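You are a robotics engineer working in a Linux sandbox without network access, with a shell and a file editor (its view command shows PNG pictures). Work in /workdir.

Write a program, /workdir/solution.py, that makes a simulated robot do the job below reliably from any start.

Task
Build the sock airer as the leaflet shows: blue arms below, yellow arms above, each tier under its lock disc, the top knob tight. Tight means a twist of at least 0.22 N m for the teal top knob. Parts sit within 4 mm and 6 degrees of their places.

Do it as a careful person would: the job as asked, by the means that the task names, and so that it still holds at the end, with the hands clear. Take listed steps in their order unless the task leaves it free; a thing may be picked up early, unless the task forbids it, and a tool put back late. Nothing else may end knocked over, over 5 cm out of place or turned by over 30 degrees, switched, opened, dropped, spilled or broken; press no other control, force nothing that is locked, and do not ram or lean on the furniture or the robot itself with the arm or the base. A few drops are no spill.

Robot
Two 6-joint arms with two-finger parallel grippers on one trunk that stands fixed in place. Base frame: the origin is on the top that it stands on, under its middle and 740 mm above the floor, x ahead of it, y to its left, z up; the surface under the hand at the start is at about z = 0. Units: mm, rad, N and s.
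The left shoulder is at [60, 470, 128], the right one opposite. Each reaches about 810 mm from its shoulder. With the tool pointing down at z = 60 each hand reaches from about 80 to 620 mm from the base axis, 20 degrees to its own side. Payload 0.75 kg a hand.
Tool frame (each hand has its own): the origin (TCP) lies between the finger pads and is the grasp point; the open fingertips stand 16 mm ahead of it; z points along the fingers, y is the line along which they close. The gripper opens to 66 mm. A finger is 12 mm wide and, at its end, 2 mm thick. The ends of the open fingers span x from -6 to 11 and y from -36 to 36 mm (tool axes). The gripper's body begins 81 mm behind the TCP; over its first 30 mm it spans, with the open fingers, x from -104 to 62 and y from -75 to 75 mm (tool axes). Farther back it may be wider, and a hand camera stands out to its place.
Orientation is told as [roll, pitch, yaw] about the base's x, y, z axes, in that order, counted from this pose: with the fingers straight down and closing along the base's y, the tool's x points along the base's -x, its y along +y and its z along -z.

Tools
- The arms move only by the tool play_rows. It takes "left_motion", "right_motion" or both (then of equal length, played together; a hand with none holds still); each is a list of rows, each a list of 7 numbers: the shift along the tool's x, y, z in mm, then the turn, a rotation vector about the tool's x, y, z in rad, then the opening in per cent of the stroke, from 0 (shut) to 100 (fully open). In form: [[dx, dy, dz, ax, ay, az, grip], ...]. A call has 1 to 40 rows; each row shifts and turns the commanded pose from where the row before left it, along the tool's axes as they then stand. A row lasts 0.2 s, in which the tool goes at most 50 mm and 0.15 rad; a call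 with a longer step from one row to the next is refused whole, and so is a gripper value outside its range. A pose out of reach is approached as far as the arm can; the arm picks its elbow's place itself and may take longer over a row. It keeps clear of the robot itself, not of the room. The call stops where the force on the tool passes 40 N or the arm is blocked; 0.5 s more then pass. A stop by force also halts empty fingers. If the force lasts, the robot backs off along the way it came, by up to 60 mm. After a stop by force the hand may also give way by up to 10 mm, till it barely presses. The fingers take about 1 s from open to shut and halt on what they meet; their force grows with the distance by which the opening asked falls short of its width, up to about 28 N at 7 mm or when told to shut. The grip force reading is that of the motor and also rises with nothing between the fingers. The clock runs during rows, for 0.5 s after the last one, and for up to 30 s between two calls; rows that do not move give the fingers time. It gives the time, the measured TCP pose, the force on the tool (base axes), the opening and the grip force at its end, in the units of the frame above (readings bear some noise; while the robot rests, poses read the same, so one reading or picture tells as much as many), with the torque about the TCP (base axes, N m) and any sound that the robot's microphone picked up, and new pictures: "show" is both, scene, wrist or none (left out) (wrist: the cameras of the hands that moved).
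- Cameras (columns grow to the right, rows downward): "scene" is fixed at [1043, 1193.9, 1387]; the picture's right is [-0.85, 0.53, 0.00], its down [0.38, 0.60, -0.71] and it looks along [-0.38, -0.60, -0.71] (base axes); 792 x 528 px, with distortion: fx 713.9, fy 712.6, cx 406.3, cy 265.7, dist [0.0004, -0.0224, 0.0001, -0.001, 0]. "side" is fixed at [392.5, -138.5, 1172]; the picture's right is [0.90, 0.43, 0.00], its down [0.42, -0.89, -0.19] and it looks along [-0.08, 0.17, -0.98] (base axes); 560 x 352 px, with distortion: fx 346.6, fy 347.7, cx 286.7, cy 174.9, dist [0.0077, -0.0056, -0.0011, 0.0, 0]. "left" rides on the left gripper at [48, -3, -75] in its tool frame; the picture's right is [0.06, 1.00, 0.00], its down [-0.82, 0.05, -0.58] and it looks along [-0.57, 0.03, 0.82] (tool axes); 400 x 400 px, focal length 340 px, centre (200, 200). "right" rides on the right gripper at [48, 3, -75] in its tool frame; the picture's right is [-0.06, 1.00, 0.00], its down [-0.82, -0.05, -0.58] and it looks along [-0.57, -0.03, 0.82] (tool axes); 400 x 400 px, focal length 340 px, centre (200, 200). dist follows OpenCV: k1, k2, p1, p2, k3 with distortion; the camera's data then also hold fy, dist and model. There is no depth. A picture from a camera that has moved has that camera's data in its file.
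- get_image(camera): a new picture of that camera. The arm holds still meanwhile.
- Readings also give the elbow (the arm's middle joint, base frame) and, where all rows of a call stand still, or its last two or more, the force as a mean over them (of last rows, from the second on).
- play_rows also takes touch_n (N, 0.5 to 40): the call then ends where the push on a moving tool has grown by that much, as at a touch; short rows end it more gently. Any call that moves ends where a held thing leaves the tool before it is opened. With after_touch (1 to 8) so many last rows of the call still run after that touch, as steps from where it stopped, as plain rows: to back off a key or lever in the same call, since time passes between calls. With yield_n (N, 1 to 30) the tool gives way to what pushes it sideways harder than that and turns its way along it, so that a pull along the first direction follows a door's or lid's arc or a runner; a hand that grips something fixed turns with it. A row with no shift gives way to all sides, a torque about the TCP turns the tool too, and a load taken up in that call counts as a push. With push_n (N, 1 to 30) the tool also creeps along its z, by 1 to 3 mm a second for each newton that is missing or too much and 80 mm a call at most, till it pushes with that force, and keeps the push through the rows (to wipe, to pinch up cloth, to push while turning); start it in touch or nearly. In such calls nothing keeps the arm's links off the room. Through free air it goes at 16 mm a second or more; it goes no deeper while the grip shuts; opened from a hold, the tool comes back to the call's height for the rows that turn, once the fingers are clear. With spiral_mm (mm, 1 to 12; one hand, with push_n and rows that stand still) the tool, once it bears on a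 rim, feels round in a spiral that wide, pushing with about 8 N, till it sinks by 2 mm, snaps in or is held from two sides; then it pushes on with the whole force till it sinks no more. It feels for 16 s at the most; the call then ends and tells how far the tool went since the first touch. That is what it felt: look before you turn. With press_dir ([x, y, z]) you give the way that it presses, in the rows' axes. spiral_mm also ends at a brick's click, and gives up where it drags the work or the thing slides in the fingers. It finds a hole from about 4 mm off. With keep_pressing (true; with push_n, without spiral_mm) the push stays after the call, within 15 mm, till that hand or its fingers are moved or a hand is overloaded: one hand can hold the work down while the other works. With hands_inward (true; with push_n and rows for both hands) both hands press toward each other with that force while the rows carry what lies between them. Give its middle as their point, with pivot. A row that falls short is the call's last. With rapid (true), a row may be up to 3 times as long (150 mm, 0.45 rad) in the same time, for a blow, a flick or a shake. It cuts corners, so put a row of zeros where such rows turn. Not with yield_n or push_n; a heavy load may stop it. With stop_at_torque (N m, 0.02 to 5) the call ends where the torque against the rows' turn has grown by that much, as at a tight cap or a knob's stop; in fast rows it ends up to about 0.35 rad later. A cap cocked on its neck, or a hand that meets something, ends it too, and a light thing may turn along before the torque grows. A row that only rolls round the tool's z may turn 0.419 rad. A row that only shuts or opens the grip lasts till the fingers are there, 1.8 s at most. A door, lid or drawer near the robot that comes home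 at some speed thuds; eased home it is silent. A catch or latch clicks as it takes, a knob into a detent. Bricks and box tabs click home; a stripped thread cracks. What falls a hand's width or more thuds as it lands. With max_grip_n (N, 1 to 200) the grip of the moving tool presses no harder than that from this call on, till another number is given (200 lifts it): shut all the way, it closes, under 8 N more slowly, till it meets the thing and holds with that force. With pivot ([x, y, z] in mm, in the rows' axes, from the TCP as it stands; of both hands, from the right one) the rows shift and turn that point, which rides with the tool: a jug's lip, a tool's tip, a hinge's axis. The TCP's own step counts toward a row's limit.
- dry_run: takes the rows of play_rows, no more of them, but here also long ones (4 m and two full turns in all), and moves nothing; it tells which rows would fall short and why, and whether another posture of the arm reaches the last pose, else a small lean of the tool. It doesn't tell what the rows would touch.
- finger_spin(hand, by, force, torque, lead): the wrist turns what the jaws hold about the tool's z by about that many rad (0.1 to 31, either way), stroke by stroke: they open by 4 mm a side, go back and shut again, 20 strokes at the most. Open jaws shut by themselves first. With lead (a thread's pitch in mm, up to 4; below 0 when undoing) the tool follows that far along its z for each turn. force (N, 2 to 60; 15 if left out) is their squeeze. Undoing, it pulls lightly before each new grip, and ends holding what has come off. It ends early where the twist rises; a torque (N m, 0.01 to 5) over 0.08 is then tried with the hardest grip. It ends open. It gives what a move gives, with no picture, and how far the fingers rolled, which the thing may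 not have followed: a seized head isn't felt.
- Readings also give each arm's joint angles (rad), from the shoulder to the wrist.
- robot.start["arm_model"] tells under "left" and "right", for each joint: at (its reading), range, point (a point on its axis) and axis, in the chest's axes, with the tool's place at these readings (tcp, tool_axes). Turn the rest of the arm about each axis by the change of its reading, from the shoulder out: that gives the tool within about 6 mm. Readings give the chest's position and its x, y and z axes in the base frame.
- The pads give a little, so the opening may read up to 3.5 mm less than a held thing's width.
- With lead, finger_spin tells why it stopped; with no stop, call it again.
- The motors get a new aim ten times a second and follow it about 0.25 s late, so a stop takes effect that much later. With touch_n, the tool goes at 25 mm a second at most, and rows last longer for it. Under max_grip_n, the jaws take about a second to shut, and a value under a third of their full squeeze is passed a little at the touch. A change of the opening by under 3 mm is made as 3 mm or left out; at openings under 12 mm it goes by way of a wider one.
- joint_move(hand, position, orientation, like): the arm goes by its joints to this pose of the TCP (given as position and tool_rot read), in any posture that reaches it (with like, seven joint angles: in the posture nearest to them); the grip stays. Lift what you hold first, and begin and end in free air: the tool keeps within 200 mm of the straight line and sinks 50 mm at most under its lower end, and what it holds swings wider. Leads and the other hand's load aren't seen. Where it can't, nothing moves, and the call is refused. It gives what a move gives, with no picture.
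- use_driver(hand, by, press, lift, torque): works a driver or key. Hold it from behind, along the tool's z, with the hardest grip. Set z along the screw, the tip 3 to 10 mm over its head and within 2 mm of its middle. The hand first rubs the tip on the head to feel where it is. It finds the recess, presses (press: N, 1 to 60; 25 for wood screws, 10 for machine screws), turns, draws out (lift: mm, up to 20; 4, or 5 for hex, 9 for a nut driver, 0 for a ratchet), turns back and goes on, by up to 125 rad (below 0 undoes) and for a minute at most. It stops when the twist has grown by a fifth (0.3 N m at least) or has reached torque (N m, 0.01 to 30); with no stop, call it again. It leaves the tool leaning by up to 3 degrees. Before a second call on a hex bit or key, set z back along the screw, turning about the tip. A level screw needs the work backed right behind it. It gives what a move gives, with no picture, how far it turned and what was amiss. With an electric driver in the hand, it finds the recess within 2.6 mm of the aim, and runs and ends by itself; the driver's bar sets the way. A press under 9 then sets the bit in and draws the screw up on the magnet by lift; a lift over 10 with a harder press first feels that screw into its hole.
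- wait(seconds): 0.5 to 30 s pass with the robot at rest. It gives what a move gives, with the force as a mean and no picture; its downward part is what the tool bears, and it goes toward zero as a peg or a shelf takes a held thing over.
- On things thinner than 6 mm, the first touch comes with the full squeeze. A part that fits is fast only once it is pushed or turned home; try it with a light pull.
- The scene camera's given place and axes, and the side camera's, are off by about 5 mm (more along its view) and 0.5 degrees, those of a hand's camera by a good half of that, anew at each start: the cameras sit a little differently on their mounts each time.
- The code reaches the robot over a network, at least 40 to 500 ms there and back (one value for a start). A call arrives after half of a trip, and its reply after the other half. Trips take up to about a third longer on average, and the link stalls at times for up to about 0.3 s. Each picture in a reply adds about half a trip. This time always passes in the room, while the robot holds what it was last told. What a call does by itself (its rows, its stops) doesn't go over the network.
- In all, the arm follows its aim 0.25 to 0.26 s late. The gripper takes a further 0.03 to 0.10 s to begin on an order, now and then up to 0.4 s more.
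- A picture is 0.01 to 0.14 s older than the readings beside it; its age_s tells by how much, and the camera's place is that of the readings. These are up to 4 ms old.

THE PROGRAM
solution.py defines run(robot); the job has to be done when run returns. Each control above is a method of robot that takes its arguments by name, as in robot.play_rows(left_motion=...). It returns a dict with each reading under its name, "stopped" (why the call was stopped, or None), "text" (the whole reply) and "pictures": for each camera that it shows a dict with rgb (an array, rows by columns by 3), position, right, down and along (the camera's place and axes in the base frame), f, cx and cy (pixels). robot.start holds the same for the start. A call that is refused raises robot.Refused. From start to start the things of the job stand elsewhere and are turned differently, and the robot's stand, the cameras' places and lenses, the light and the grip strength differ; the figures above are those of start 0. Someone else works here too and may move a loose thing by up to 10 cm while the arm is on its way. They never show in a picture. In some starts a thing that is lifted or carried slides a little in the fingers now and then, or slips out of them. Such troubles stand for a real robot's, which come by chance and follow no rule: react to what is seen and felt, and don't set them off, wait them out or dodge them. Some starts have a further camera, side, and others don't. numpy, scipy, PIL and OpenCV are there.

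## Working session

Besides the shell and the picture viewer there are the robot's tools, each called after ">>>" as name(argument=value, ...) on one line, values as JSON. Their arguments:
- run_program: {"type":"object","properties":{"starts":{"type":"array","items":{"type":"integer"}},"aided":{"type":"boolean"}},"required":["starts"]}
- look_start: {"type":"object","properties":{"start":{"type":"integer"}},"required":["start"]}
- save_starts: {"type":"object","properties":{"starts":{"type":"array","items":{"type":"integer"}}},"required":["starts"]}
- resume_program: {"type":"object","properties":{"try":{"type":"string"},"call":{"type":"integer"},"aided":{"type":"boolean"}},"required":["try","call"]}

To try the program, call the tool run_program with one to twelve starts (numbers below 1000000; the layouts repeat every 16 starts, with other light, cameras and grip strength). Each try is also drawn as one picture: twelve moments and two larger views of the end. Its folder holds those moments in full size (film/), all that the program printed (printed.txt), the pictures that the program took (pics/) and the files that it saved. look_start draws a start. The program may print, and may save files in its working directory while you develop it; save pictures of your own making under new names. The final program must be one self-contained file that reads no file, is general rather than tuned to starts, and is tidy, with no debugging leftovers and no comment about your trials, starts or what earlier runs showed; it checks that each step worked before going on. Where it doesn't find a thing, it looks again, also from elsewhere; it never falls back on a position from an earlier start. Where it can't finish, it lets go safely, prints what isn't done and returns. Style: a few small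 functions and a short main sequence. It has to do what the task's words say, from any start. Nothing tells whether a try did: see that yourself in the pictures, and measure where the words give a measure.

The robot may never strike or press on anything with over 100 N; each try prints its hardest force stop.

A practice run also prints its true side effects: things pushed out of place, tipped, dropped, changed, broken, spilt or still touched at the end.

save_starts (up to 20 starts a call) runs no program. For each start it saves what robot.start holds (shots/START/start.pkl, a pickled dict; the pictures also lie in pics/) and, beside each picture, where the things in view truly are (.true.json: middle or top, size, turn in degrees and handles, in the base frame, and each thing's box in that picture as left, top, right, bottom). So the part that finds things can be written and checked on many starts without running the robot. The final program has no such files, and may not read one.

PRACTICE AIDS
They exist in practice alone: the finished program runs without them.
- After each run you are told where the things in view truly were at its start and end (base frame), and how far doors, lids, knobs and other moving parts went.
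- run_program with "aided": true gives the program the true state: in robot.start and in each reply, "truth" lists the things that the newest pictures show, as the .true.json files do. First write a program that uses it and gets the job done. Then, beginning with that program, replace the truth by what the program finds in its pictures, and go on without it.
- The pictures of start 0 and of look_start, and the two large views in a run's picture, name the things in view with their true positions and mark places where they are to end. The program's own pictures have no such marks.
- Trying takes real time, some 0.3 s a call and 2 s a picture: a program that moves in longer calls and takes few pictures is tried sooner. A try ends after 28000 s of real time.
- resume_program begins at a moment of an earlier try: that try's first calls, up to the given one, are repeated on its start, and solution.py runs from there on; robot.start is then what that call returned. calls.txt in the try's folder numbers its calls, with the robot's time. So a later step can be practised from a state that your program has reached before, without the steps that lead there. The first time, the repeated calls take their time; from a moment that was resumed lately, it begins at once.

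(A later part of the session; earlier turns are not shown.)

```bash
cd /workdir; cat src/p1_math.py src/p2_shapes.py
```

```text
"""Builds the sock airer: foot, dish, long pole, hub, blue arms, disc, short pole, hub, yellow arms, disc, knob.

Units are mm and rad. A pose is a 4 x 4 matrix in the base frame.
"""
import contextlib
import functools
import itertools

import cv2
import numpy as np
from scipy.optimize import linear_sum_assignment
from scipy.sparse.csgraph import dijkstra
from scipy.spatial import ConvexHull
from scipy.spatial.transform import Rotation

DEG = np.pi / 180
SIXTH = np.pi / 3
X, Y, Z = np.eye(3)
norm, inv = np.linalg.norm, np.linalg.inv


class Trouble(Exception):
    """A step did not work."""


# ---------------------------------------------------------------- geometry

def skew(v):
    return np.array([[0, -v[2], v[1]], [v[2], 0, -v[0]], [-v[1], v[0], 0]])


def unit(v):
    return v / (norm(v, axis=-1, keepdims=True) + 1e-12)


def wrap(angle, period=2 * np.pi):
    return (angle + period / 2) % period - period / 2


def pose(place=(0, 0, 0), turn=(0, 0, 0)):
    """The pose at a place, turned by a rotation vector or matrix."""
    T, turn = np.eye(4), np.asarray(turn, float)
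    T[:3, :3] = turn if turn.ndim == 2 else cv2.Rodrigues(turn)[0]
    T[:3, 3] = place
    return T


def turn_of(T):
    return Rotation.from_matrix(T[:3, :3]).as_rotvec()


def yaw_of(T):
    return np.arctan2(T[1, 0] - T[0, 1], T[0, 0] + T[1, 1])


def moved(T, shift=(0, 0, 0), turn=(0, 0, 0)):
    """T, turned about its own origin and shifted, both in base axes."""
    return pose(T[:3, 3] + shift, pose(turn=turn)[:3, :3] @ T[:3, :3])


def raised(T, height):
    T = np.array(T)
    T[..., 2, 3] += height
    return T


def level(T):
    """The base frame's axes in the frame of T."""
    return pose(turn=T[:3, :3].T)


def between(A, B, share):
    return moved(A, share * (B[:3, 3] - A[:3, 3]), share * turn_of(B @ inv(A)))


def gap(A, B):
    """Distance and angle between two poses."""
    return norm(A[:3, 3] - B[:3, 3]), norm(turn_of(B @ inv(A)))


def apply(T, points):
    """Points moved by a pose, or by each of many."""
    return np.asarray(points) @ T[..., :3, :3].swapaxes(-1, -2) + (T[:3, 3] if T.ndim == 2 else T[..., None, :3, 3])


def lever(offset):
    """Carries a small shift and turn over to a point at this offset."""
    return np.block([[np.eye(3), -skew(offset)], [np.zeros((3, 3)), np.eye(3)]])


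def both(T):
    """Turns a small shift and turn from the axes of T into base axes."""
    return np.kron(np.eye(2), T[:3, :3])


def axes_pose(place, x, y, z):
    return pose(place, Rotation.from_matrix(np.array([x, y, z], float).T).as_matrix())


def spin(axis, angles):
    """Rotation matrices about the x (0), y (1) or z (2) axis for an array of angles."""
    R = np.zeros(np.shape(angles) + (3, 3))
    i, j = (axis + 1) % 3, (axis + 2) % 3
    R[..., axis, axis] = 1
    R[..., i, i] = R[..., j, j] = np.cos(angles)
    R[..., j, i] = np.sin(angles)
    R[..., i, j] = -np.sin(angles)
    return R


# ---------------------------------------------------------------- shapes of the parts

def line(a, b, step=2.5):
    """Points along an edge, each with the edge's direction."""
    a, b = np.array(a, float), np.array(b, float)
    count = max(2, int(norm(b - a) / step))
    share = np.arange(1, count + 1)[:, None] / (count + 1)
    return np.c_[a + share * (b - a), np.tile(unit(b - a), (count, 1))]


def loop(corners, step=2.5):
    return np.vstack([line(corners[i - 1], corners[i], step) for i in range(len(corners))])


def ring(radius, z, count=48):
    a = np.arange(count) * 2 * np.pi / count
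    return np.c_[radius * np.cos(a), radius * np.sin(a), np.full(count, z), -np.sin(a), np.cos(a), 0 * a]


def hexagon(flats, z):
    a = (np.arange(6) + 0.5) * SIXTH
    return np.c_[np.cos(a) * flats / 3 ** 0.5, np.sin(a) * flats / 3 ** 0.5, np.full(6, z)]


def hex_bar(flats, z0, z1):
    return np.vstack([line(a, b, 5) for a, b in zip(hexagon(flats, z0), hexagon(flats, z1))])


class Solid:
    """An upright block, or a prism of some radius round an upright line. If drawn, its outline counts as an edge."""

    def __init__(self, low, high, radius=0.0, sides=4, drawn=False):
        self.middle, self.half = np.add(high, low) / 2, np.subtract(high, low) / 2
        self.radius, self.sides, self.drawn = radius, sides, drawn
        around = ring(1, 0, sides)[:, :3]
        normals = np.vstack([around, Z, -Z])
        inset = np.r_[np.full(sides, radius * (np.cos(np.pi / sides) if sides > 6 else 1)), 0, 0]
        self.faces = np.c_[normals, normals @ self.middle + abs(normals) @ self.half + inset]
        corners = ring(radius, 0, int(8 + radius / 2))[:, :3] if radius else self.half * [[1, 1, 0], [-1, 1, 0], [-1, -1, 0], [1, -1, 0]]
        rim = corners if radius else np.vstack([corners, loop(corners, 14)[:, :3]])
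        self.skin = np.vstack([self.middle + rim + z * Z for z in np.linspace(-1, 1, 2 + int(self.half[2] / 12)) * self.half[2]])

    def distance(self, points):
        x, y, z = np.moveaxis(abs(points - self.middle) - self.half, -1, 0)
        side = np.hypot(x.clip(0), y.clip(0)) + np.maximum(x, y).clip(None, 0) - self.radius
        return np.hypot(side.clip(0), z.clip(0)) + np.maximum(side, z).clip(None, 0)

    def hides(self, points, eye):
        room = self.faces[:, 3] - 0.15 - points @ self.faces[:, :3].T
        rate = (eye - points) @ self.faces[:, :3].T + 1e-9
        return np.where(rate < 0, room / rate, 0).max(-1).clip(0) < np.where(rate > 0, room / rate, 1).min(-1).clip(None, 1)

    def outline(self, eye):
        eye = eye - self.middle
        if self.radius:
            turns = np.arctan2(eye[1], eye[0]) + np.arccos(min(1, self.radius / norm(eye[:2]))) * np.array([1, -1])
            feet = self.middle + spin(2, turns) @ X * self.radius
            return [line(foot - self.half, foot + self.half, 4) for foot in feet]
        edges = []
        for (i, j), (a, b) in itertools.product(((0, 1), (0, 2), (1, 2)), itertools.product((1, -1), repeat=2)):
            if (a * eye[i] > self.half[i]) != (b * eye[j] > self.half[j]):
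                corner, along = np.zeros(3), self.half * np.eye(3)[3 - i - j]
                corner[[i, j]] = a * self.half[i], b * self.half[j]
                edges.append(line(self.middle + corner - along, self.middle + corner + along, 1 + norm(along) / 25))
        return edges


def drum(radius, z0, z1, drawn=False, sides=32, at=(0, 0)):
    return Solid((*at, z0), (*at, z1), radius, sides, drawn)


class Shape:
    """A part's sharp edges and solids, its colour, the turn after which it looks the same, its width and height at the grip,
    its bore, and solids that show only from the side."""

    def __init__(self, edges, solids, colour=None, period=0.0, width=0.0, grip=0.0, bore=0.0, flanks=()):
        self.edges, self.solids, self.colour, self.period = edges, solids, colour, period
        self.width, self.grip, self.bore, self.flanks = width, grip, bore, list(flanks)
        self.skin = np.vstack([solid.skin for solid in solids])
        self.top, self.size = self.skin[:, 2].max(), norm(self.skin[:, :2], axis=1).max()

    def outline(self, eye):
        """Its edges as seen from the eye."""
        drawn = [solid for solid in self.solids if solid.drawn] + self.flanks * int(unit(eye - self.solids[0].middle)[2] < 0.5)
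        return np.vstack(self.edges + [edge for solid in drawn for edge in solid.outline(eye)])

    def distance(self, points):
        return np.min([solid.distance(points) for solid in self.solids], 0)

    def hides(self, points, eye):
        """Which points it hides from the eye."""
        rise = (eye - points)[..., 2:]
        passes = [norm((points + (eye - points) * ((z - points[..., 2:]) / rise).clip(0))[..., :2], axis=-1) for z in (0, self.top)]
        return np.any([solid.hides(points, eye) for solid in self.solids], 0) & (np.max(passes, 0) >= self.bore)


def arm_shape(length, colour):
    """An arm, from the middle of its tab's root: the bar, the tab, and the row of pegs."""
    solids = [Solid((-5.5, -4.5, 0), (length - 5.5, 4.5, 10), drawn=True), Solid((-5.5, -3.7, -20.5), (5.5, 3.7, 1), drawn=True),
              Solid((26, -3.5, -44), (length - 12, 3.5, -4))]
    pegs = [Solid((x - 3.6, -5, -43.5), (x + 3.6, 5, -26)) for x in range(34, length, 46)]
    return Shape([line((x, -4, 10), (x, 4, 10), 1) for x in (-5.3, length - 5.7)], solids, colour, 2 * np.pi, 9, 4.5, flanks=pegs)


def pole_shape(body, hexed, tip):
    solids = [drum(13, 0, body), drum(6.6, body, hexed - 2, sides=6), drum(4, hexed - 2, hexed + tip - 0.5, tip > 0)]
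    end = ring(3.2, hexed + tip, 24) if tip else loop(hexagon(10.8, hexed), 1.0)
    return Shape([ring(13, body, 48), hex_bar(13.3, body, hexed - 3), end], solids, None, SIXTH, 13.3, hexed - 18, flanks=solids[:1])


SLOT = np.array([[12.9, -4.05, 24], [24.8, -4.05, 24], [24.8, 4.05, 24], [12.9, 4.05, 24]])
FOOT = Shape([ring(90, 18, 160), ring(14.2, 34, 48), hex_bar(13.3, 34, 56), loop(hexagon(10.8, 62), 0.9)],
             [drum(90, 0, 18), drum(15, 22, 33), drum(6.5, 30, 60, sides=6)], 'pale', SIXTH, 13.3, 45)
DISH = Shape([ring(100, 14, 140), ring(16.5, 30, 48)], [drum(100, 0, 13.5), drum(16.4, 0, 30)], 'teal', 0, 41, 16, 15.5)
LONG_POLE, SHORT_POLE = pole_shape(115, 189, 0), pole_shape(87, 131, 12)
HUB = Shape([ring(28.7, 24), loop(hexagon(14.2, 24)), np.vstack([loop(SLOT @ spin(2, k * SIXTH).T) for k in range(6)])],
            [drum(28.7, 0, 24, True)], 'pale', SIXTH, 57.4, 12)
DISC = Shape([ring(28.6, 10, 64), ring(9.9, 10, 32)], [drum(29, 0, 9.5, True)], 'pale', 0, 58, 0)
KNOB = Shape([ring(16, 18, 64)], [drum(16, 4, 18, True), drum(10, 0, 4)], 'teal', 0, 32, 10)
BLUE_ARM, YELLOW_ARM = arm_shape(144, 'blue'), arm_shape(98, 'yellow')
FINGERTIP = Shape([line((-2, 0, 16.5), (8.2, 0, 16.5), 0.7), line((-2, 0, 16.5), (-16.1, 4.1, -20), 2), line((8.2, 1.5, 16.5), (11.2, 8.6, 1.5), 1)],
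                  [drum(1, 0, 1)])
HOLDER = Shape([loop(np.array([[65, 35, 16], [-65, 35, 16], [-65, -35, 16], [65, -35, 16]]))], [Solid((-65, -35, 0), (65, 35, 16))], 'wood', np.pi)
UNSEEN = Shape([], [Solid((-150, -650, 0), (600, 650, 205))])
ROOM = Shape([], [Solid((-900, -900, -50), (900, 900, 0)), drum(48, 0, 130), drum(22, 0, 900), Solid((-400, -330, 0), (-125, 330, 110)),
                  Solid((-400, -330, 0), (-175, 330, 220)), Solid((-400, -330, 0), (-220, 330, 330))]
             + [drum(radius, 0, top, at=(60, y)) for y in (470, -470) for radius, top in ((115, 25), (75, 170))])
```

```bash
cd /workdir; cat src/p3_world.py
```

```text
# ---------------------------------------------------------------- what is known of the world

class Belief:
    """One Gaussian over the errors of the arms and cameras and the poses of all things."""

    def __init__(self):
        self.mean, self.cov, self.things, self.fixtures = np.zeros(0), np.zeros((0, 0)), [], []

    def add(self, spread):
        start = len(self.mean)
        self.mean, self.cov = np.pad(self.mean, (0, len(spread))), np.pad(self.cov, (0, len(spread)))
        index = np.arange(start, len(self.mean))
        self.forget(index, spread)
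        return index

    def forget(self, index, spread):
        self.mean[index] = self.cov[index] = self.cov[:, index] = 0
        self.cov[index, index] = np.square(spread)

    def blur(self, index, spread, keep=1.0):
        self.mean[index] *= keep
        self.cov[index] *= keep
        self.cov[:, index] *= keep
        self.cov[index, index] += np.square(spread)

    def near(self, a, b, reach):
        """The things that, seen from above, come within reach of the line from a to b."""
        way = (b - a)[:2]
        places = np.array([thing.place()[:2] for thing in self.things]).reshape(-1, 2) - a[:2]
        far = norm(places - np.outer(np.clip(places @ way / (way @ way + 1e-9), 0, 1), way), axis=1)
        return [thing for thing, off in zip(self.things, far) if off < reach + thing.shape.size + 30]


class Fixture:
    """Something that only stands in the way."""

    def __init__(self, shape, T=np.eye(4)):
        self.shape, self.pose = shape, T.copy


def clear_of(mask, pixels):
    """Which pixels lie in the picture and outside the mask."""
    ok = ((pixels > 2) & (pixels < np.array(mask.shape[::-1]) - 3)).all(-1)
    ok[ok] = ~mask[pixels[ok][:, 1].astype(int), pixels[ok][:, 0].astype(int)]
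    return ok


def spread(mm, degrees):
    return np.r_[np.broadcast_to(mm, 3), np.broadcast_to(degrees, 3) * DEG]


class Thing:
    """A rigid thing that stands in the room or rides on a parent (a hand or another thing)."""

    def __init__(self, belief, name, shape, local, doubt, parent=None):
        self.belief, self.name, self.shape, self.parent, self.base = belief, name, shape, parent, local
        self.index, self.vote, self.score, self.failures = belief.add(doubt), 0.0, (0, 0), 0
        self.hold, self.home, self.rest, self.strokes = np.eye(4), None, None, []

    def local(self):
        error = self.belief.mean[self.index]
        return self.base @ pose(error[:3], error[3:])

    def pose(self):
        return self.parent.pose() @ self.local() if self.parent else self.local()

    def place(self):
        return self.pose()[:3, 3]

    def slope(self):
        """How the belief's entries shift and turn this thing."""
        T, J = self.pose(), np.zeros((6, len(self.belief.mean)))
        if self.parent:
            J = lever(T[:3, 3] - self.parent.pose()[:3, 3]) @ self.parent.slope()
        J[:, self.index] += both(T)
        return J

    def put(self, local, doubt, parent=None, about=np.eye(4)):
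        self.base, self.parent = local, parent
        self.belief.forget(self.index, 0)
        self.loosen(doubt, about)

    def loosen(self, doubt, about=np.eye(4)):
        """Adds doubt, given in the axes of a pose in the thing's own frame."""
        shifts = lever(-about[:3, 3]) @ both(about) * doubt
        self.belief.cov[np.ix_(self.index, self.index)] += shifts @ shifts.T


class Camera(Thing):
    """A hand's camera."""

    def __init__(self, hand, picture):
        mount = inv(hand.aim) @ axes_pose(picture['position'], picture['right'], picture['down'], picture['along'])
        super().__init__(hand.belief, hand.side, None, mount, spread([2, 2, 3.2], 0.35), hand)
        self.focal, self.centre, self.size = picture['f'], np.array([picture['cx'], picture['cy']]) - 0.5, picture['rgb'].shape[:2]
        self.tints = []

    def project(self, points, eye):
        local = (points - eye[..., None, :3, 3]) @ eye[..., :3, :3]
        return local[..., :2] / np.maximum(local[..., 2:], 1) * self.focal + self.centre

    def cover(self, bodies, margin=11):
        """The mask of convex bodies that are given by points in the tool's frame."""
        mask = np.zeros(self.size, np.uint8)
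        for points in bodies:
            cv2.fillConvexPoly(mask, cv2.convexHull(self.project(points, self.local()).clip(-9e3, 9e3).astype(np.int32)), 1)
        return cv2.dilate(mask, np.ones((margin, margin))) > 0


class View:
    """A hand camera's picture, and the fitting of the things' edges to it."""

    def __init__(self, picture, camera, mask):
        self.camera, self.belief, self.rgb, self.mask = camera, camera.belief, picture['rgb'], mask
        self.image = cv2.GaussianBlur(self.rgb.astype(np.float32), (0, 0), 0.7)
        self.project = camera.project

    def sample(self, pixels, image=None):
        pixels = pixels.astype(np.float32)
        return cv2.remap(self.image if image is None else image, pixels[..., 0], pixels[..., 1], cv2.INTER_LINEAR,
                         borderMode=cv2.BORDER_REPLICATE)

    def outline(self, thing, T=None):
        """The thing's visible edge points: in its own frame, as pixels, and their normals in the picture."""
        eye, T = self.camera.pose(), thing.pose() if T is None else T
        edges = thing.shape.outline(apply(inv(T), eye[:3, 3]))
        edges = edges[clear_of(self.mask, self.project(apply(T, edges[:, :3]), eye))]
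        for other in self.belief.near(T[:3, 3], eye[:3, 3], thing.shape.size):
            back = inv(T if other is thing else other.pose())
            edges = edges[~other.shape.hides(apply(back @ T, edges[:, :3]), apply(back, eye[:3, 3]))]
        edges = edges[np.unique(self.project(apply(T, edges[:, :3]), eye) // 2.5 @ [1, 1000], return_index=True)[1]]
        points = apply(T, edges[:, :3])
        pixels = self.project(points, eye)
        along = unit(self.project(points + 0.1 * edges[:, 3:] @ T[:3, :3].T, eye) - pixels)
        return edges[:, :3], pixels, np.c_[along[:, 1], -along[:, 0]]

    def edges(self, pixels, normals, reach):
        """How far along its normal each point lies from an edge in the picture, and how clear that edge is."""
        steps = np.arange(-reach - 1, reach + 1.01, 0.5)
        across = pixels[:, None] + steps[:, None] * normals[:, None]
        profile = sum(self.sample(across + side * normals[:, None, ::-1] * [-1, 1]) for side in (-1, 0, 1)) / 3
        profile = 2.5 * profile - 1.5 * profile.mean(-1, keepdims=True)
        slope, steps = norm(profile[:, 2:] - profile[:, :-2], axis=2), steps[2:-2]
        before, middle, after = slope[:, :-2], slope[:, 1:-1], slope[:, 2:]
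        score = ((middle >= before) & (middle > after)) * np.sqrt(middle) * np.exp(-0.5 * (steps / reach) ** 2)
        best = np.arange(len(pixels)), score.argmax(1)
        bend = np.minimum(before[best] - 2 * middle[best] + after[best], -1e-6)
        offset = steps[best[1]] + 0.25 * np.clip((before[best] - after[best]) / bend, -1, 1)
        return offset, np.clip((middle[best] - 3) / 8, 0, 1) * (score[best] > 0)

    def match(self, thing):
        """The share of the thing's visible edge points that lie on edges of the picture, and their number."""
        local, pixels, normals = self.outline(thing)
        if len(pixels) < 8:
            return 0.0, len(pixels)
        offset, clear = self.edges(pixels, normals, 3)
        offset = offset * np.sign(((pixels - pixels.mean(0)) * normals).sum(1))
        offset = offset - np.clip(np.median(offset), -0.7, 0.7)
        scale = self.camera.focal / norm(apply(thing.pose(), local) - self.camera.place(), axis=1)
        return np.mean((abs(offset) < 0.6 + 0.3 * scale) * clear), len(pixels)

    def evidence(self, thing, local, targets, normals, clear, width):
        """Normal equations that pull a thing's edge points onto their targets."""
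        eye, T = self.camera.pose(), thing.pose()
        points = apply(T, local)
        pixels = self.project(points, eye)
        miss = ((targets - pixels) * normals).sum(1)
        rate = np.stack([((self.project(points + 0.01 * axis, eye) - pixels) * normals).sum(1) * 100 for axis in (X, Y, Z)], 1)
        swell = np.sign(((pixels - pixels.mean(0)) * normals).sum(1)) * (0.2 + 0.2 * norm(rate, axis=1))
        rate = np.c_[rate, np.cross(points - points.mean(0), rate), swell]
        weight = clear / (1 + (miss / width) ** 2) ** 2 / 0.7 ** 2
        firm, pull = rate.T @ (rate * weight[:, None]), rate.T @ (weight * miss)
        sight = points.mean(0) - eye[:3, 3]
        along, far = np.outer(unit(sight), unit(sight)), (norm(sight) / 150) ** 2
        floor = np.diag(np.r_[spread(0.15, 0.2), 1] ** 2)
        floor[:3, :3] += along * (0.7 * far) ** 2
        floor[3:6, 3:6] += (np.eye(3) - along) * (0.9 * DEG * far) ** 2
        soften = inv(np.eye(7) + firm @ floor)[:6]
        J = lever(points.mean(0) - T[:3, 3]) @ thing.slope() - lever(points.mean(0) - eye[:3, 3]) @ self.camera.slope()
        return J.T @ soften @ firm[:, :6] @ J, J.T @ soften @ pull

    def fit(self, things, prior, reaches, first=()):
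        """Moves the belief's mean to where the things fit the picture; returns the information gained."""
        belief, firm = self.belief, np.zeros_like(self.belief.cov)
        for reach in reaches:
            pairs, first = list(first), ()
            for thing in things if not pairs else ():
                local, pixels, normals = self.outline(thing)
                if len(local) >= 8:
                    offset, clear = self.edges(pixels, normals, reach)
                    pairs.append((thing, local, pixels + offset[:, None] * normals, normals, clear, 0.35 * reach))
            for _ in range(2 if pairs else 0):
                firm, pull = (sum(part) for part in zip(*[self.evidence(*pair) for pair in pairs]))
                pull = pull + firm @ (belief.mean - prior)
                belief.mean = prior + belief.cov @ np.linalg.solve(np.eye(len(prior)) + firm @ belief.cov, pull)
        return firm

    def doubt(self, thing):
        """How unsure the thing's place in the picture is (pixels), and poses that cover the doubt about its turn."""
        eye, T = self.camera.pose(), thing.pose()
        J = both(T).T @ (thing.slope() - lever(T[:3, 3] - eye[:3, 3]) @ self.camera.slope())
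        cov = J @ self.belief.cov @ J.T
        middle = thing.shape.outline(apply(inv(T), eye[:3, 3]))[:, :3].mean(0)
        across = eye[:3, :2].T @ T[:3, :3] @ lever(middle)[:3]
        pixels = np.sqrt(np.linalg.eigvalsh(across @ cov @ across.T)[-1]) * self.camera.focal / norm(apply(T, middle) - eye[:3, 3])
        variances, axes = np.linalg.eigh(cov[3:, 3:])
        spans, step = np.minimum(2.5 * np.sqrt(variances), np.where(abs(axes[2]) > 0.7, min(thing.shape.period, SIXTH) / 2, 1)), 5 * DEG
        while np.prod(2 * (spans // step) + 1) > 200:
            step *= 1.1
        turns = np.array(list(itertools.product(*[np.arange(-n, n + 1) for n in spans // step]))) @ axes.T * step
        pivot = cov[:3, 3:] @ inv(cov[3:, 3:]) if thing.parent else skew(middle)
        return pixels, [(turn / step, T @ pose(pivot @ turn, turn)) for turn in turns]

    def guesses(self, thing, within):
        """The best poses for the thing within its doubt, each as edge points with their targets."""
        pixels_off, poses = self.doubt(thing)
        span = min(3 * pixels_off, within)
        step = max(1.5, span / 20)
        blurred = cv2.GaussianBlur(self.image, (0, 0), 0.6 * step)
        slopes = [cv2.Sobel(blurred, -1, *d) * (step / 12) * ~self.mask[..., None] for d in ((1, 0), (0, 1))]
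        grid = np.arange(-(span // step), span // step + 1) * step
        shifts, found = np.stack(np.meshgrid(grid, grid), -1).reshape(-1, 2), []
        for turn, T in poses:
            local, pixels, normals = (a[::1 + len(a) // 200] for a in self.outline(thing, T))
            if len(local) < 8:
                continue
            gx, gy = (self.sample(pixels + shifts[:, None], slope) for slope in slopes)
            on, off = gx * normals[:, :1] + gy * normals[:, 1:], gx * normals[:, 1:] - gy * normals[:, :1]
            score = (norm(on, axis=2).clip(0, 8) - norm(off, axis=2).clip(0, 8)).mean(1)
            score *= np.exp(-0.02 * (norm(shifts, axis=1) / pixels_off) ** 2)
            found += [(score[i], np.r_[shifts[i] / step, 1.3 * turn], local, pixels + shifts[i], normals) for i in np.argsort(-score)[:12]]
        kept = []
        for guess in sorted(found, key=lambda g: -g[0]):
            if len(kept) < 2 + len(poses) ** 0.4 and all(norm(guess[1] - other[1]) > 2.5 for other in kept):
                kept.append(guess)
        return [(thing, local, targets, normals, np.ones(len(local)), 1e3) for _, _, local, targets, normals in kept]

    def see(self, things, least=0.45, within=60):
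        """Updates the belief with each of the things that the picture shows; returns those."""
        belief, seen = self.belief, []
        for thing in things:
            thing.score = 0, 0
            if len(self.outline(thing)[0]) < 20:
                continue
            prior, tries = belief.mean.copy(), []
            for guess in [()] + [[g] for g in self.guesses(thing, within)]:
                belief.mean = prior.copy()
                firm = self.fit([thing], prior, (3, 4, 3, 2, 2), guess)
                change = belief.mean - prior
                surprise = change @ np.linalg.solve(belief.cov + 1e-12 * np.eye(len(prior)), change)
                share, count = self.match(thing)
                tries.append((share - 0.003 * surprise, count, belief.mean, firm))
            score, count, mean, firm = max(tries, key=lambda t: t[0] * min(1, t[1] / 30))
            belief.mean = prior
            thing.score = score, count
            if score >= least and count >= 20:
                cov = np.linalg.solve(np.eye(len(prior)) + belief.cov @ firm, belief.cov)
                belief.mean, belief.cov = mean, (cov + cov.T) / 2
                seen.append(thing)
        return seen
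```

```bash
cd /workdir; cat src/p4_hand.py src/p5_plan.py
```

```text
# ---------------------------------------------------------------- the arms

DOWN = np.diag([-1.0, 1.0, -1.0])
FINGER = np.array([[x, y, z] for xs, ys, z in (((-2, 8.2), (0, 1.5), 16.5), ((-20, 17.5), (5, 24), -30), ((-30, 23), (8, 37), -58))
                   for x in xs for y in ys], float)
JOINT_WEIGHT = np.array([450, 450, 330, 150, 200, 100])
SLACK = spread(0.9, 0.2)
ARM_DOUBT = np.r_[np.array([1.5, 0.6, 0.6, 3, 2.2, 3.5]) * DEG, spread(4, 0.4), 1.5, 1.5, 1.5, 0.3 * DEG, SLACK]


class Linkage:
    """The arm's joints: waist, shoulder, elbow, forearm roll, wrist pitch, wrist roll."""

    def __init__(self, start, side):
        model = start['arm_model'][side]
        point = np.array(model['point'])
        self.shoulder = point[1] + start['chest position']
        self.upper, self.fore, self.tool = norm(point[3] - point[1]), norm(point[5] - point[3]), norm(model['tcp'] - point[5])
        outward = np.cross(model['axis'][1], Z)
        self.crook = np.arctan2((point[3] - point[1]) @ outward, (point[3] - point[1]) @ Z) - model['at'][1]
        self.low, self.high = np.array(model['range'])[[0, 1, 3, 4, 5, 6]].T

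    def chain(self, q):
        """Elbow, wrist, the tool's pose and the six joint axes, for one or many postures."""
        q = np.asarray(q, float)
        waist = spin(2, q[..., 0])
        fore = waist @ spin(1, q[..., 1] + q[..., 2])
        rolled = fore @ spin(2, q[..., 3])
        R = rolled @ spin(1, q[..., 4]) @ spin(2, q[..., 5])
        elbow = self.shoulder + self.upper * (waist @ spin(1, q[..., 1] + self.crook))[..., 2]
        wrist = elbow + self.fore * fore[..., 2]
        T = np.zeros(q.shape[:-1] + (4, 4))
        T[..., :3, :3], T[..., :3, 3], T[..., 3, 3] = R, wrist + self.tool * R[..., 2], 1
        return elbow, wrist, T, np.stack([waist[..., 2], waist[..., 1], waist[..., 1], fore[..., 2], rolled[..., 1], R[..., 2]], -1)

    def forward(self, q):
        return self.chain(q)[2]

    def jacobian(self, q):
        elbow, wrist, T, axes = self.chain(q)
        return np.vstack([np.cross(axes.T, T[:3, 3] - [self.shoulder, self.shoulder, elbow, wrist, wrist, wrist]).T, axes])

    def inverse(self, T):
        """The elbow-up posture for one or many poses; the arm is stretched out where it falls short."""
        to = T[..., :3, 3] - self.tool * T[..., :3, 2] - self.shoulder
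        far = norm(to, axis=-1)
        bend = np.arccos(np.clip((far ** 2 - self.upper ** 2 - self.fore ** 2) / (2 * self.upper * self.fore), -1, 1))
        lean = np.arctan2(norm(to[..., :2], axis=-1), to[..., 2]) - np.arctan2(self.fore * np.sin(bend), self.upper + self.fore * np.cos(bend))
        waist = np.arctan2(to[..., 1], to[..., 0])
        W = spin(1, -lean - bend) @ spin(2, -waist) @ T[..., :3, :3]
        return np.stack([waist, lean - self.crook, bend + self.crook, np.arctan2(W[..., 1, 2], W[..., 0, 2]),
                         np.arccos(W[..., 2, 2].clip(-1, 1)), np.arctan2(W[..., 2, 1], -W[..., 2, 0])], -1)

    def margin(self, q):
        """How far (rad) postures stay from the joints' ends and from a straight elbow or wrist."""
        low = np.maximum(self.low, [-9, -9, self.crook + 0.2, -9, 0.15, -9])
        return np.minimum(q - low, self.high - q).min(-1)


class Hand:
    """One arm with its gripper and camera. Poses are true ones: the arm's own errors are learnt and allowed for."""

    def __init__(self, robot, belief, side):
        self.robot, self.belief, self.side = robot, belief, side
        self.links, self.index = Linkage(robot.start, side), belief.add(ARM_DOUBT)
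        self.motors, self.held, self.other, self.parked, self.stick = None, None, None, False, np.zeros((2, 6))
        self.read(robot.start)
        self.aim, self.aim_known, self.opening = self.links.forward(self.motors), False, self.width
        self.camera = Camera(self, robot.start['pictures'][side])

    def read(self, reply):
        T = pose(reply[self.side + '_position'], Rotation.from_euler('xyz', reply[self.side + '_tool_rot']).as_matrix() @ DOWN)
        motors = self.links.inverse(T)
        if self.motors is not None:
            keep = np.exp(-norm((motors - self.motors) * [3, 3, 3, 1.5, 1.5, 0.7]))
            self.stick *= keep ** 0.3
            self.belief.blur(self.index[-6:], SLACK * np.sqrt(1 - keep ** 2), keep)
        self.motors, self.width, self.reply = motors, reply[self.side + '_grip_width'], reply
        self.force, self.torque = np.array(reply[self.side + '_force']), np.array(reply[self.side + '_ft_torque'])

    def flex(self, q):
        """How the errors of the mount and the links, and the slack, shift and turn the tool."""
        elbow, wrist, T, axes = self.links.chain(q)
        out = T[:3, 3] - self.links.shoulder
        lengths = np.pad(np.c_[unit(elbow - self.links.shoulder), unit(wrist - elbow), axes[:, 1]], ((0, 3), (0, 0)))
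        sag = lever(out)[:, 3:] @ axes[:, 1] * (norm((wrist - self.links.shoulder)[:2]) - 400) / 200
        return np.c_[lever(out), lengths, sag, np.eye(6)]

    def pose(self):
        errors = self.belief.mean[self.index]
        if getattr(self, 'known', (None,))[0] != (errors.tobytes(), self.motors.tobytes()):
            q = self.motors + errors[:6]
            flex = self.flex(q) @ errors[6:]
            self.known = (errors.tobytes(), self.motors.tobytes()), moved(self.links.forward(q), flex[:3], flex[3:])
        return self.known[1].copy()

    def slope(self):
        q, J = self.motors + self.belief.mean[self.index[:6]], np.zeros((6, len(self.belief.mean)))
        J[:, self.index] = np.c_[self.links.jacobian(q), self.flex(q)]
        return J

    def motors_for(self, T):
        errors = self.belief.mean[self.index]
        flex = self.flex(self.links.inverse(T)) @ errors[6:]
        return self.links.inverse(moved(T, -flex[:3], -flex[3:])) - errors[:6]

    def lag(self, q):
        """How far each joint stays off its aim when it has last moved up (row 0) or down (row 1)."""
        out = norm((self.links.chain(q)[1] - self.links.shoulder)[:2])
        return np.array([[-2.7, 0.023 * out - 4.9, 0, -3, -3, -3], [3, 0.08 * out - 4.2, 14, 3, 3, 3]]) / 1000 + self.stick

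    def rows(self, aims):
        """Rows that take the commanded pose through these aims; the robot rounds them, so they are given rounded."""
        rows = []
        for aim in aims:
            start = self.aim
            far, angle = gap(start, aim)
            count = int(max(far / 48, angle / 0.145)) + 1
            for k in range(count):
                step = inv(self.aim) @ between(start, aim, (k + 1) / count)
                shift, turn = step[:3, 3].round(1), turn_of(step).round(4)
                self.aim = self.aim @ pose(shift, turn)
                rows.append([float(v) for v in (*shift, *turn, np.clip(self.opening / 0.66, 0, 100))])
        return rows

    def play(self, aims, **options):
        """Plays the aims; returns why the robot stopped, if it did."""
        lead, rows = self.links.inverse(self.aim) - self.motors, self.rows(aims)
        for k in range(0, len(rows), 40):
            self.read(self.robot.play_rows(**{self.side + '_motion': rows[k:k + 40]}, **options))
            if self.reply['stopped'] or 'out of reach' in self.reply['text']:
                self.aim, self.aim_known = self.links.forward(self.motors + lead), False
                if self.held and 'left the tool' in self.reply['text']:
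                    raise Trouble('the %s has slipped out' % self.held.name)
                return self.reply['stopped'] or 'out of reach'
        return None

    def follow(self, path, learn=0.0, **options):
        """Takes the tool through these poses, aiming each joint beyond its friction; one that need not move is left alone."""
        postures = np.array([self.motors] + [self.motors_for(T) for T in path])
        idle = abs(postures - self.motors).max(0) * JOINT_WEIGHT < 0.35
        aims, way, rest = [], np.sign(postures[-1] - postures[0]), self.links.inverse(self.aim)
        for last, q in zip(postures, postures[1:]):
            way = np.where(abs(q - last) > 3e-4, np.sign(q - last), way)
            aims.append(np.where(idle, rest, q - np.where(way > 0, *self.lag(q))))
        stopped = self.play(self.links.forward(aims), **options)
        if not stopped:
            self.stick += learn * np.clip(self.motors - q, -0.008, 0.008) * np.array([way > 0, way < 0]) * ~idle
        return stopped

    def glide(self, T, step=25, learn=0.0, via=None):
        """Goes straight to a pose, or by way of another, slowing down towards the end."""
        stops, path = [self.pose()] + [via] * (via is not None) + [T], []
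        for start, end in zip(stops, stops[1:]):
            far, angle = gap(start, end)
            count = int(1.5 * max(far / step, angle / 0.1)) + 3
            path += [between(start, end, share) for share in np.sin(np.linspace(0, np.pi / 2, count + 1)[1:])]
        return self.follow(path, learn)

    def miss(self, T, point=(0, 0, 0)):
        """How far a point of the tool's frame is from where it would be with the tool at T."""
        return apply(self.pose(), point) - apply(T, point)

    def reach(self, T, within=1.0, step=25, point=(0, 0, 0), height=0.3):
        """Goes to a pose in free air, and comes down to it anew until the point is there; its height counts for less."""
        run_up = moved(T, 8 * Z + 2.5 * unit(np.cross(T[:3, 3] - self.links.shoulder, Z)))
        for attempt in range(6):
            if self.glide(T, step, 0.4 if attempt == 0 else 0.6, run_up if attempt else None) not in (None, 'out of reach'):
                raise Trouble('the %s hand met something' % self.side)
            note('      reach', attempt, within, self.miss(T, point))
            if norm(self.miss(T, point) * [1, 1, height]) < within + 0.12 * attempt and gap(self.pose(), T)[1] < DEG:
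                return

    def jump(self, T):
        """A move by the joints in free air, after which the commanded pose is known again."""
        aim = self.links.forward(self.motors_for(T))
        angles = Rotation.from_matrix(aim[:3, :3] @ DOWN).as_euler('xyz')
        self.read(self.robot.joint_move(hand=self.side, position=aim[:3, 3].tolist(), orientation=angles.tolist()))
        self.aim, self.aim_known = aim, True

    def grip(self, opening, **options):
        self.opening = opening
        self.play([self.aim] * 2, **options)

    def fingers(self):
        """Each finger's corners in the tool's frame."""
        return [(FINGER + self.width / 2 * Y) * [1, side, 1] for side in (1, -1)]

    def look(self):
        """A picture; the fingertips in it tell how the camera sits, till that is known."""
        view = View(self.robot.get_image(camera=self.side)['pictures'][self.side], self.camera, np.zeros(self.camera.size, bool))
        if self.belief.cov[self.camera.index, self.camera.index].max() > 0.7 and not self.held:
            view.see([Thing(self.belief, 'finger', FINGERTIP, np.diag([1, side, 1, 1]) @ pose(self.width / 2 * Y), spread(0.15, 0.1), self)
                      for side in (1, -1)], 0.75)
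        view.mask = self.camera.cover(self.fingers())
        return view

# ---------------------------------------------------------------- finding room to move

FINGER_BALLS = np.array([[2.5, 1, 13, 3], [8.5, 1, 13, 3], [1, 4, 3, 5], [9, 4, 3, 5], [-2, 8, -10, 7], [11, 8, -10, 7],
                         [-6, 14, -27, 11], [12, 14, -27, 11], [-10, 19, -50, 15], [20, 19, -50, 15]], float)
BODY_BALLS = np.array([[x, y, -95, 23] for x in (-14, 12) for y in (-56, -28, 0, 28, 56)]
                      + [[44, 0, -90, 20], [-50, 0, -118, 20], [-86, 0, -114, 33], [0, 0, -140, 48], [0, 0, -195, 45]], float)
CHANCE = np.random.default_rng(0)


def tool_turn(yaw, lean):
    """The tool pointing down with its x along this yaw, and its body leaning away from its x."""
    return spin(2, yaw + np.pi) @ spin(1, lean) @ DOWN


def clearance(hand, postures, opening, skip=(), load=True):
    """How far the arm, its gripper and what it holds stay from everything else, for each posture."""
    elbow, wrist, T, _ = hand.links.chain(postures)
    balls = np.vstack([(FINGER_BALLS + [0, opening / 2, 0, 0]) * [1, side, 1, 1] for side in (1, -1)] + [BODY_BALLS])
    if hand.held and load:
        balls = np.vstack([balls, np.pad(apply(hand.held.local(), hand.held.shape.skin), ((0, 0), (0, 1)))])
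    forearm = np.moveaxis(np.linspace(elbow, wrist, 6)[:-1], 0, 1)
    points = np.concatenate([apply(T, balls[:, :3]), forearm], 1)
    radii = np.broadcast_to(np.r_[balls[:, 3], np.full(5, 42)], points.shape[:2])
    room = np.full(points.shape[:2], 40.0)
    for thing in hand.belief.things + hand.belief.fixtures:
        if thing is not hand.held and thing not in skip:
            local, skin = apply(inv(thing.pose()), points), thing.shape.skin
            close = (np.maximum(local - skin.max(0), skin.min(0) - local).max(-1) < radii + 40)
            room[close] = np.minimum(room[close], thing.shape.distance(local[close]) - radii[close])
    return room.min(1)


def between_postures(a, b, step):
    return np.linspace(a, b, 2 + int(norm((b - a) * JOINT_WEIGHT) / step))


def route(hand, goal, wanted=22):
    """Postures that lead to the goal in straight joint moves, well clear of everything, or None."""
    links = hand.links
    ends = np.array([links.inverse(hand.pose()), goal])
    opening = max(hand.width, hand.opening)
    tight = clearance(hand, ends, opening)

    def free(postures):
        away = norm((postures[:, None] - ends) * JOINT_WEIGHT, axis=2)
        return clearance(hand, postures, opening) > np.minimum(wanted, (tight + 0.12 * away).min(1)) - 2

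    if free(between_postures(*ends, 20)).all():
        return ends[1:]
    for count in (150, 600):
        share = CHANCE.uniform(-0.4, 1.4, (count, 1)).clip(0, 1)
        shake = CHANCE.normal(size=(count, 6)) * [0.25, 0.3, 0.3, 0.2, 0.25, 0.5] * CHANCE.uniform(0.15, 1.2, (count, 1))
        shake[:, 4] -= shake[:, 1] + shake[:, 2]
        vias = ends[0] + share * (ends[1] - ends[0]) + shake
        vias = vias[(links.margin(vias) > 0.05) & (links.forward(vias)[:, 2, 2] < -0.4)]
        nodes = np.vstack([ends, vias[free(vias)]])
        cost, sound = norm((nodes[:, None] - nodes) * JOINT_WEIGHT, axis=2) + 80, set()
        for _ in range(count * 2):
            _, before = dijkstra(cost, indices=1, return_predecessors=True)
            path = [0]
            while path[-1] > 1 or path == [0]:
                path.append(before[path[-1]])
            if path[-1] < 0:
                break
            for a, b in zip(path, path[1:]):
                if (a, b) not in sound and not free(between_postures(nodes[a], nodes[b], 20)).all():
                    cost[a, b] = cost[b, a] = np.inf
                    break
                sound.add((a, b))
            else:
                return nodes[path[1:]]
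    return None


def travel(hand, T):
    """Takes the tool to a pose through free air."""
    if not hand.other.parked:
        park(hand.other)
    hand.parked = False
    vias = route(hand, hand.links.inverse(T))
    if vias is None:
        raise Trouble('no free way for the %s hand' % hand.side)
    for via in vias:
        start = hand.links.inverse(hand.pose())
        count = 2 + int(max(norm((via - start) * JOINT_WEIGHT) / 40, abs(via - start).max() / 0.1))
        share = (1 - np.cos(np.linspace(0, np.pi, count + 1)[1:, None])) / 2
        if hand.follow(hand.links.forward(start + share * (via - start))) not in (None, 'out of reach'):
            raise Trouble('the %s hand met something' % hand.side)


def park(hand):
    hand.other.parked, was = True, hand.other.parked
    travel(hand, pose(hand.links.shoulder + [250, 0, 170], DOWN))
    if not hand.aim_known:
        hand.jump(hand.pose())
    hand.parked, hand.other.parked = True, was


def strain(hand, poses, opening, least, **options):
    """A cost for standing at each pose: it grows near the arm's limits and near things, and is infinite beyond them."""
    postures = hand.links.inverse(poses)
    margin = hand.links.margin(postures)
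    cost, ok = np.full(len(poses), np.inf), (margin > 0.03) & (poses[:, 2, 2] < -0.55)
    if ok.any():
        room = clearance(hand, postures[ok], opening, **options)
        cost[ok] = np.where(room > least, 2 * np.exp(-margin[ok] / 0.12) + np.exp(-(room - least) / 5), np.inf)
    return cost


def look_at(hand, point, far, slant=0.0, heading=None):
    """A picture of a point from this far and about this slant from above, the camera on the side of the heading."""
    yaw, lean = (a.ravel() for a in np.meshgrid(np.arange(24) * 15 * DEG, np.arange(-30, 50, 7.5) * DEG))
    poses, mount = np.tile(np.eye(4), (len(yaw), 1, 1)), hand.camera.local()
    poses[:, :3, :3] = tool_turn(yaw, lean)
    sight = mount[:3, :3] @ unit(np.array([0, -0.12, 1]))
    poses[:, :3, 3] = point - poses[:, :3, :3] @ (mount[:3, 3] + far * sight)
    hand.opening = 0 if hand.held else 66
    cost = strain(hand, poses, 66, 25) + 4 * abs(np.arccos(-(poses[:, :3, :3] @ sight)[:, 2]) - slant)
    if heading is None:
        cost += norm((hand.links.inverse(poses) - hand.motors) * JOINT_WEIGHT, axis=1) / 400
    else:
        cost += abs(wrap(yaw - heading))
    if np.isinf(cost.min()):
        raise Trouble('no place to look from')
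    travel(hand, poses[cost.argmin()])
    return hand.look()
```

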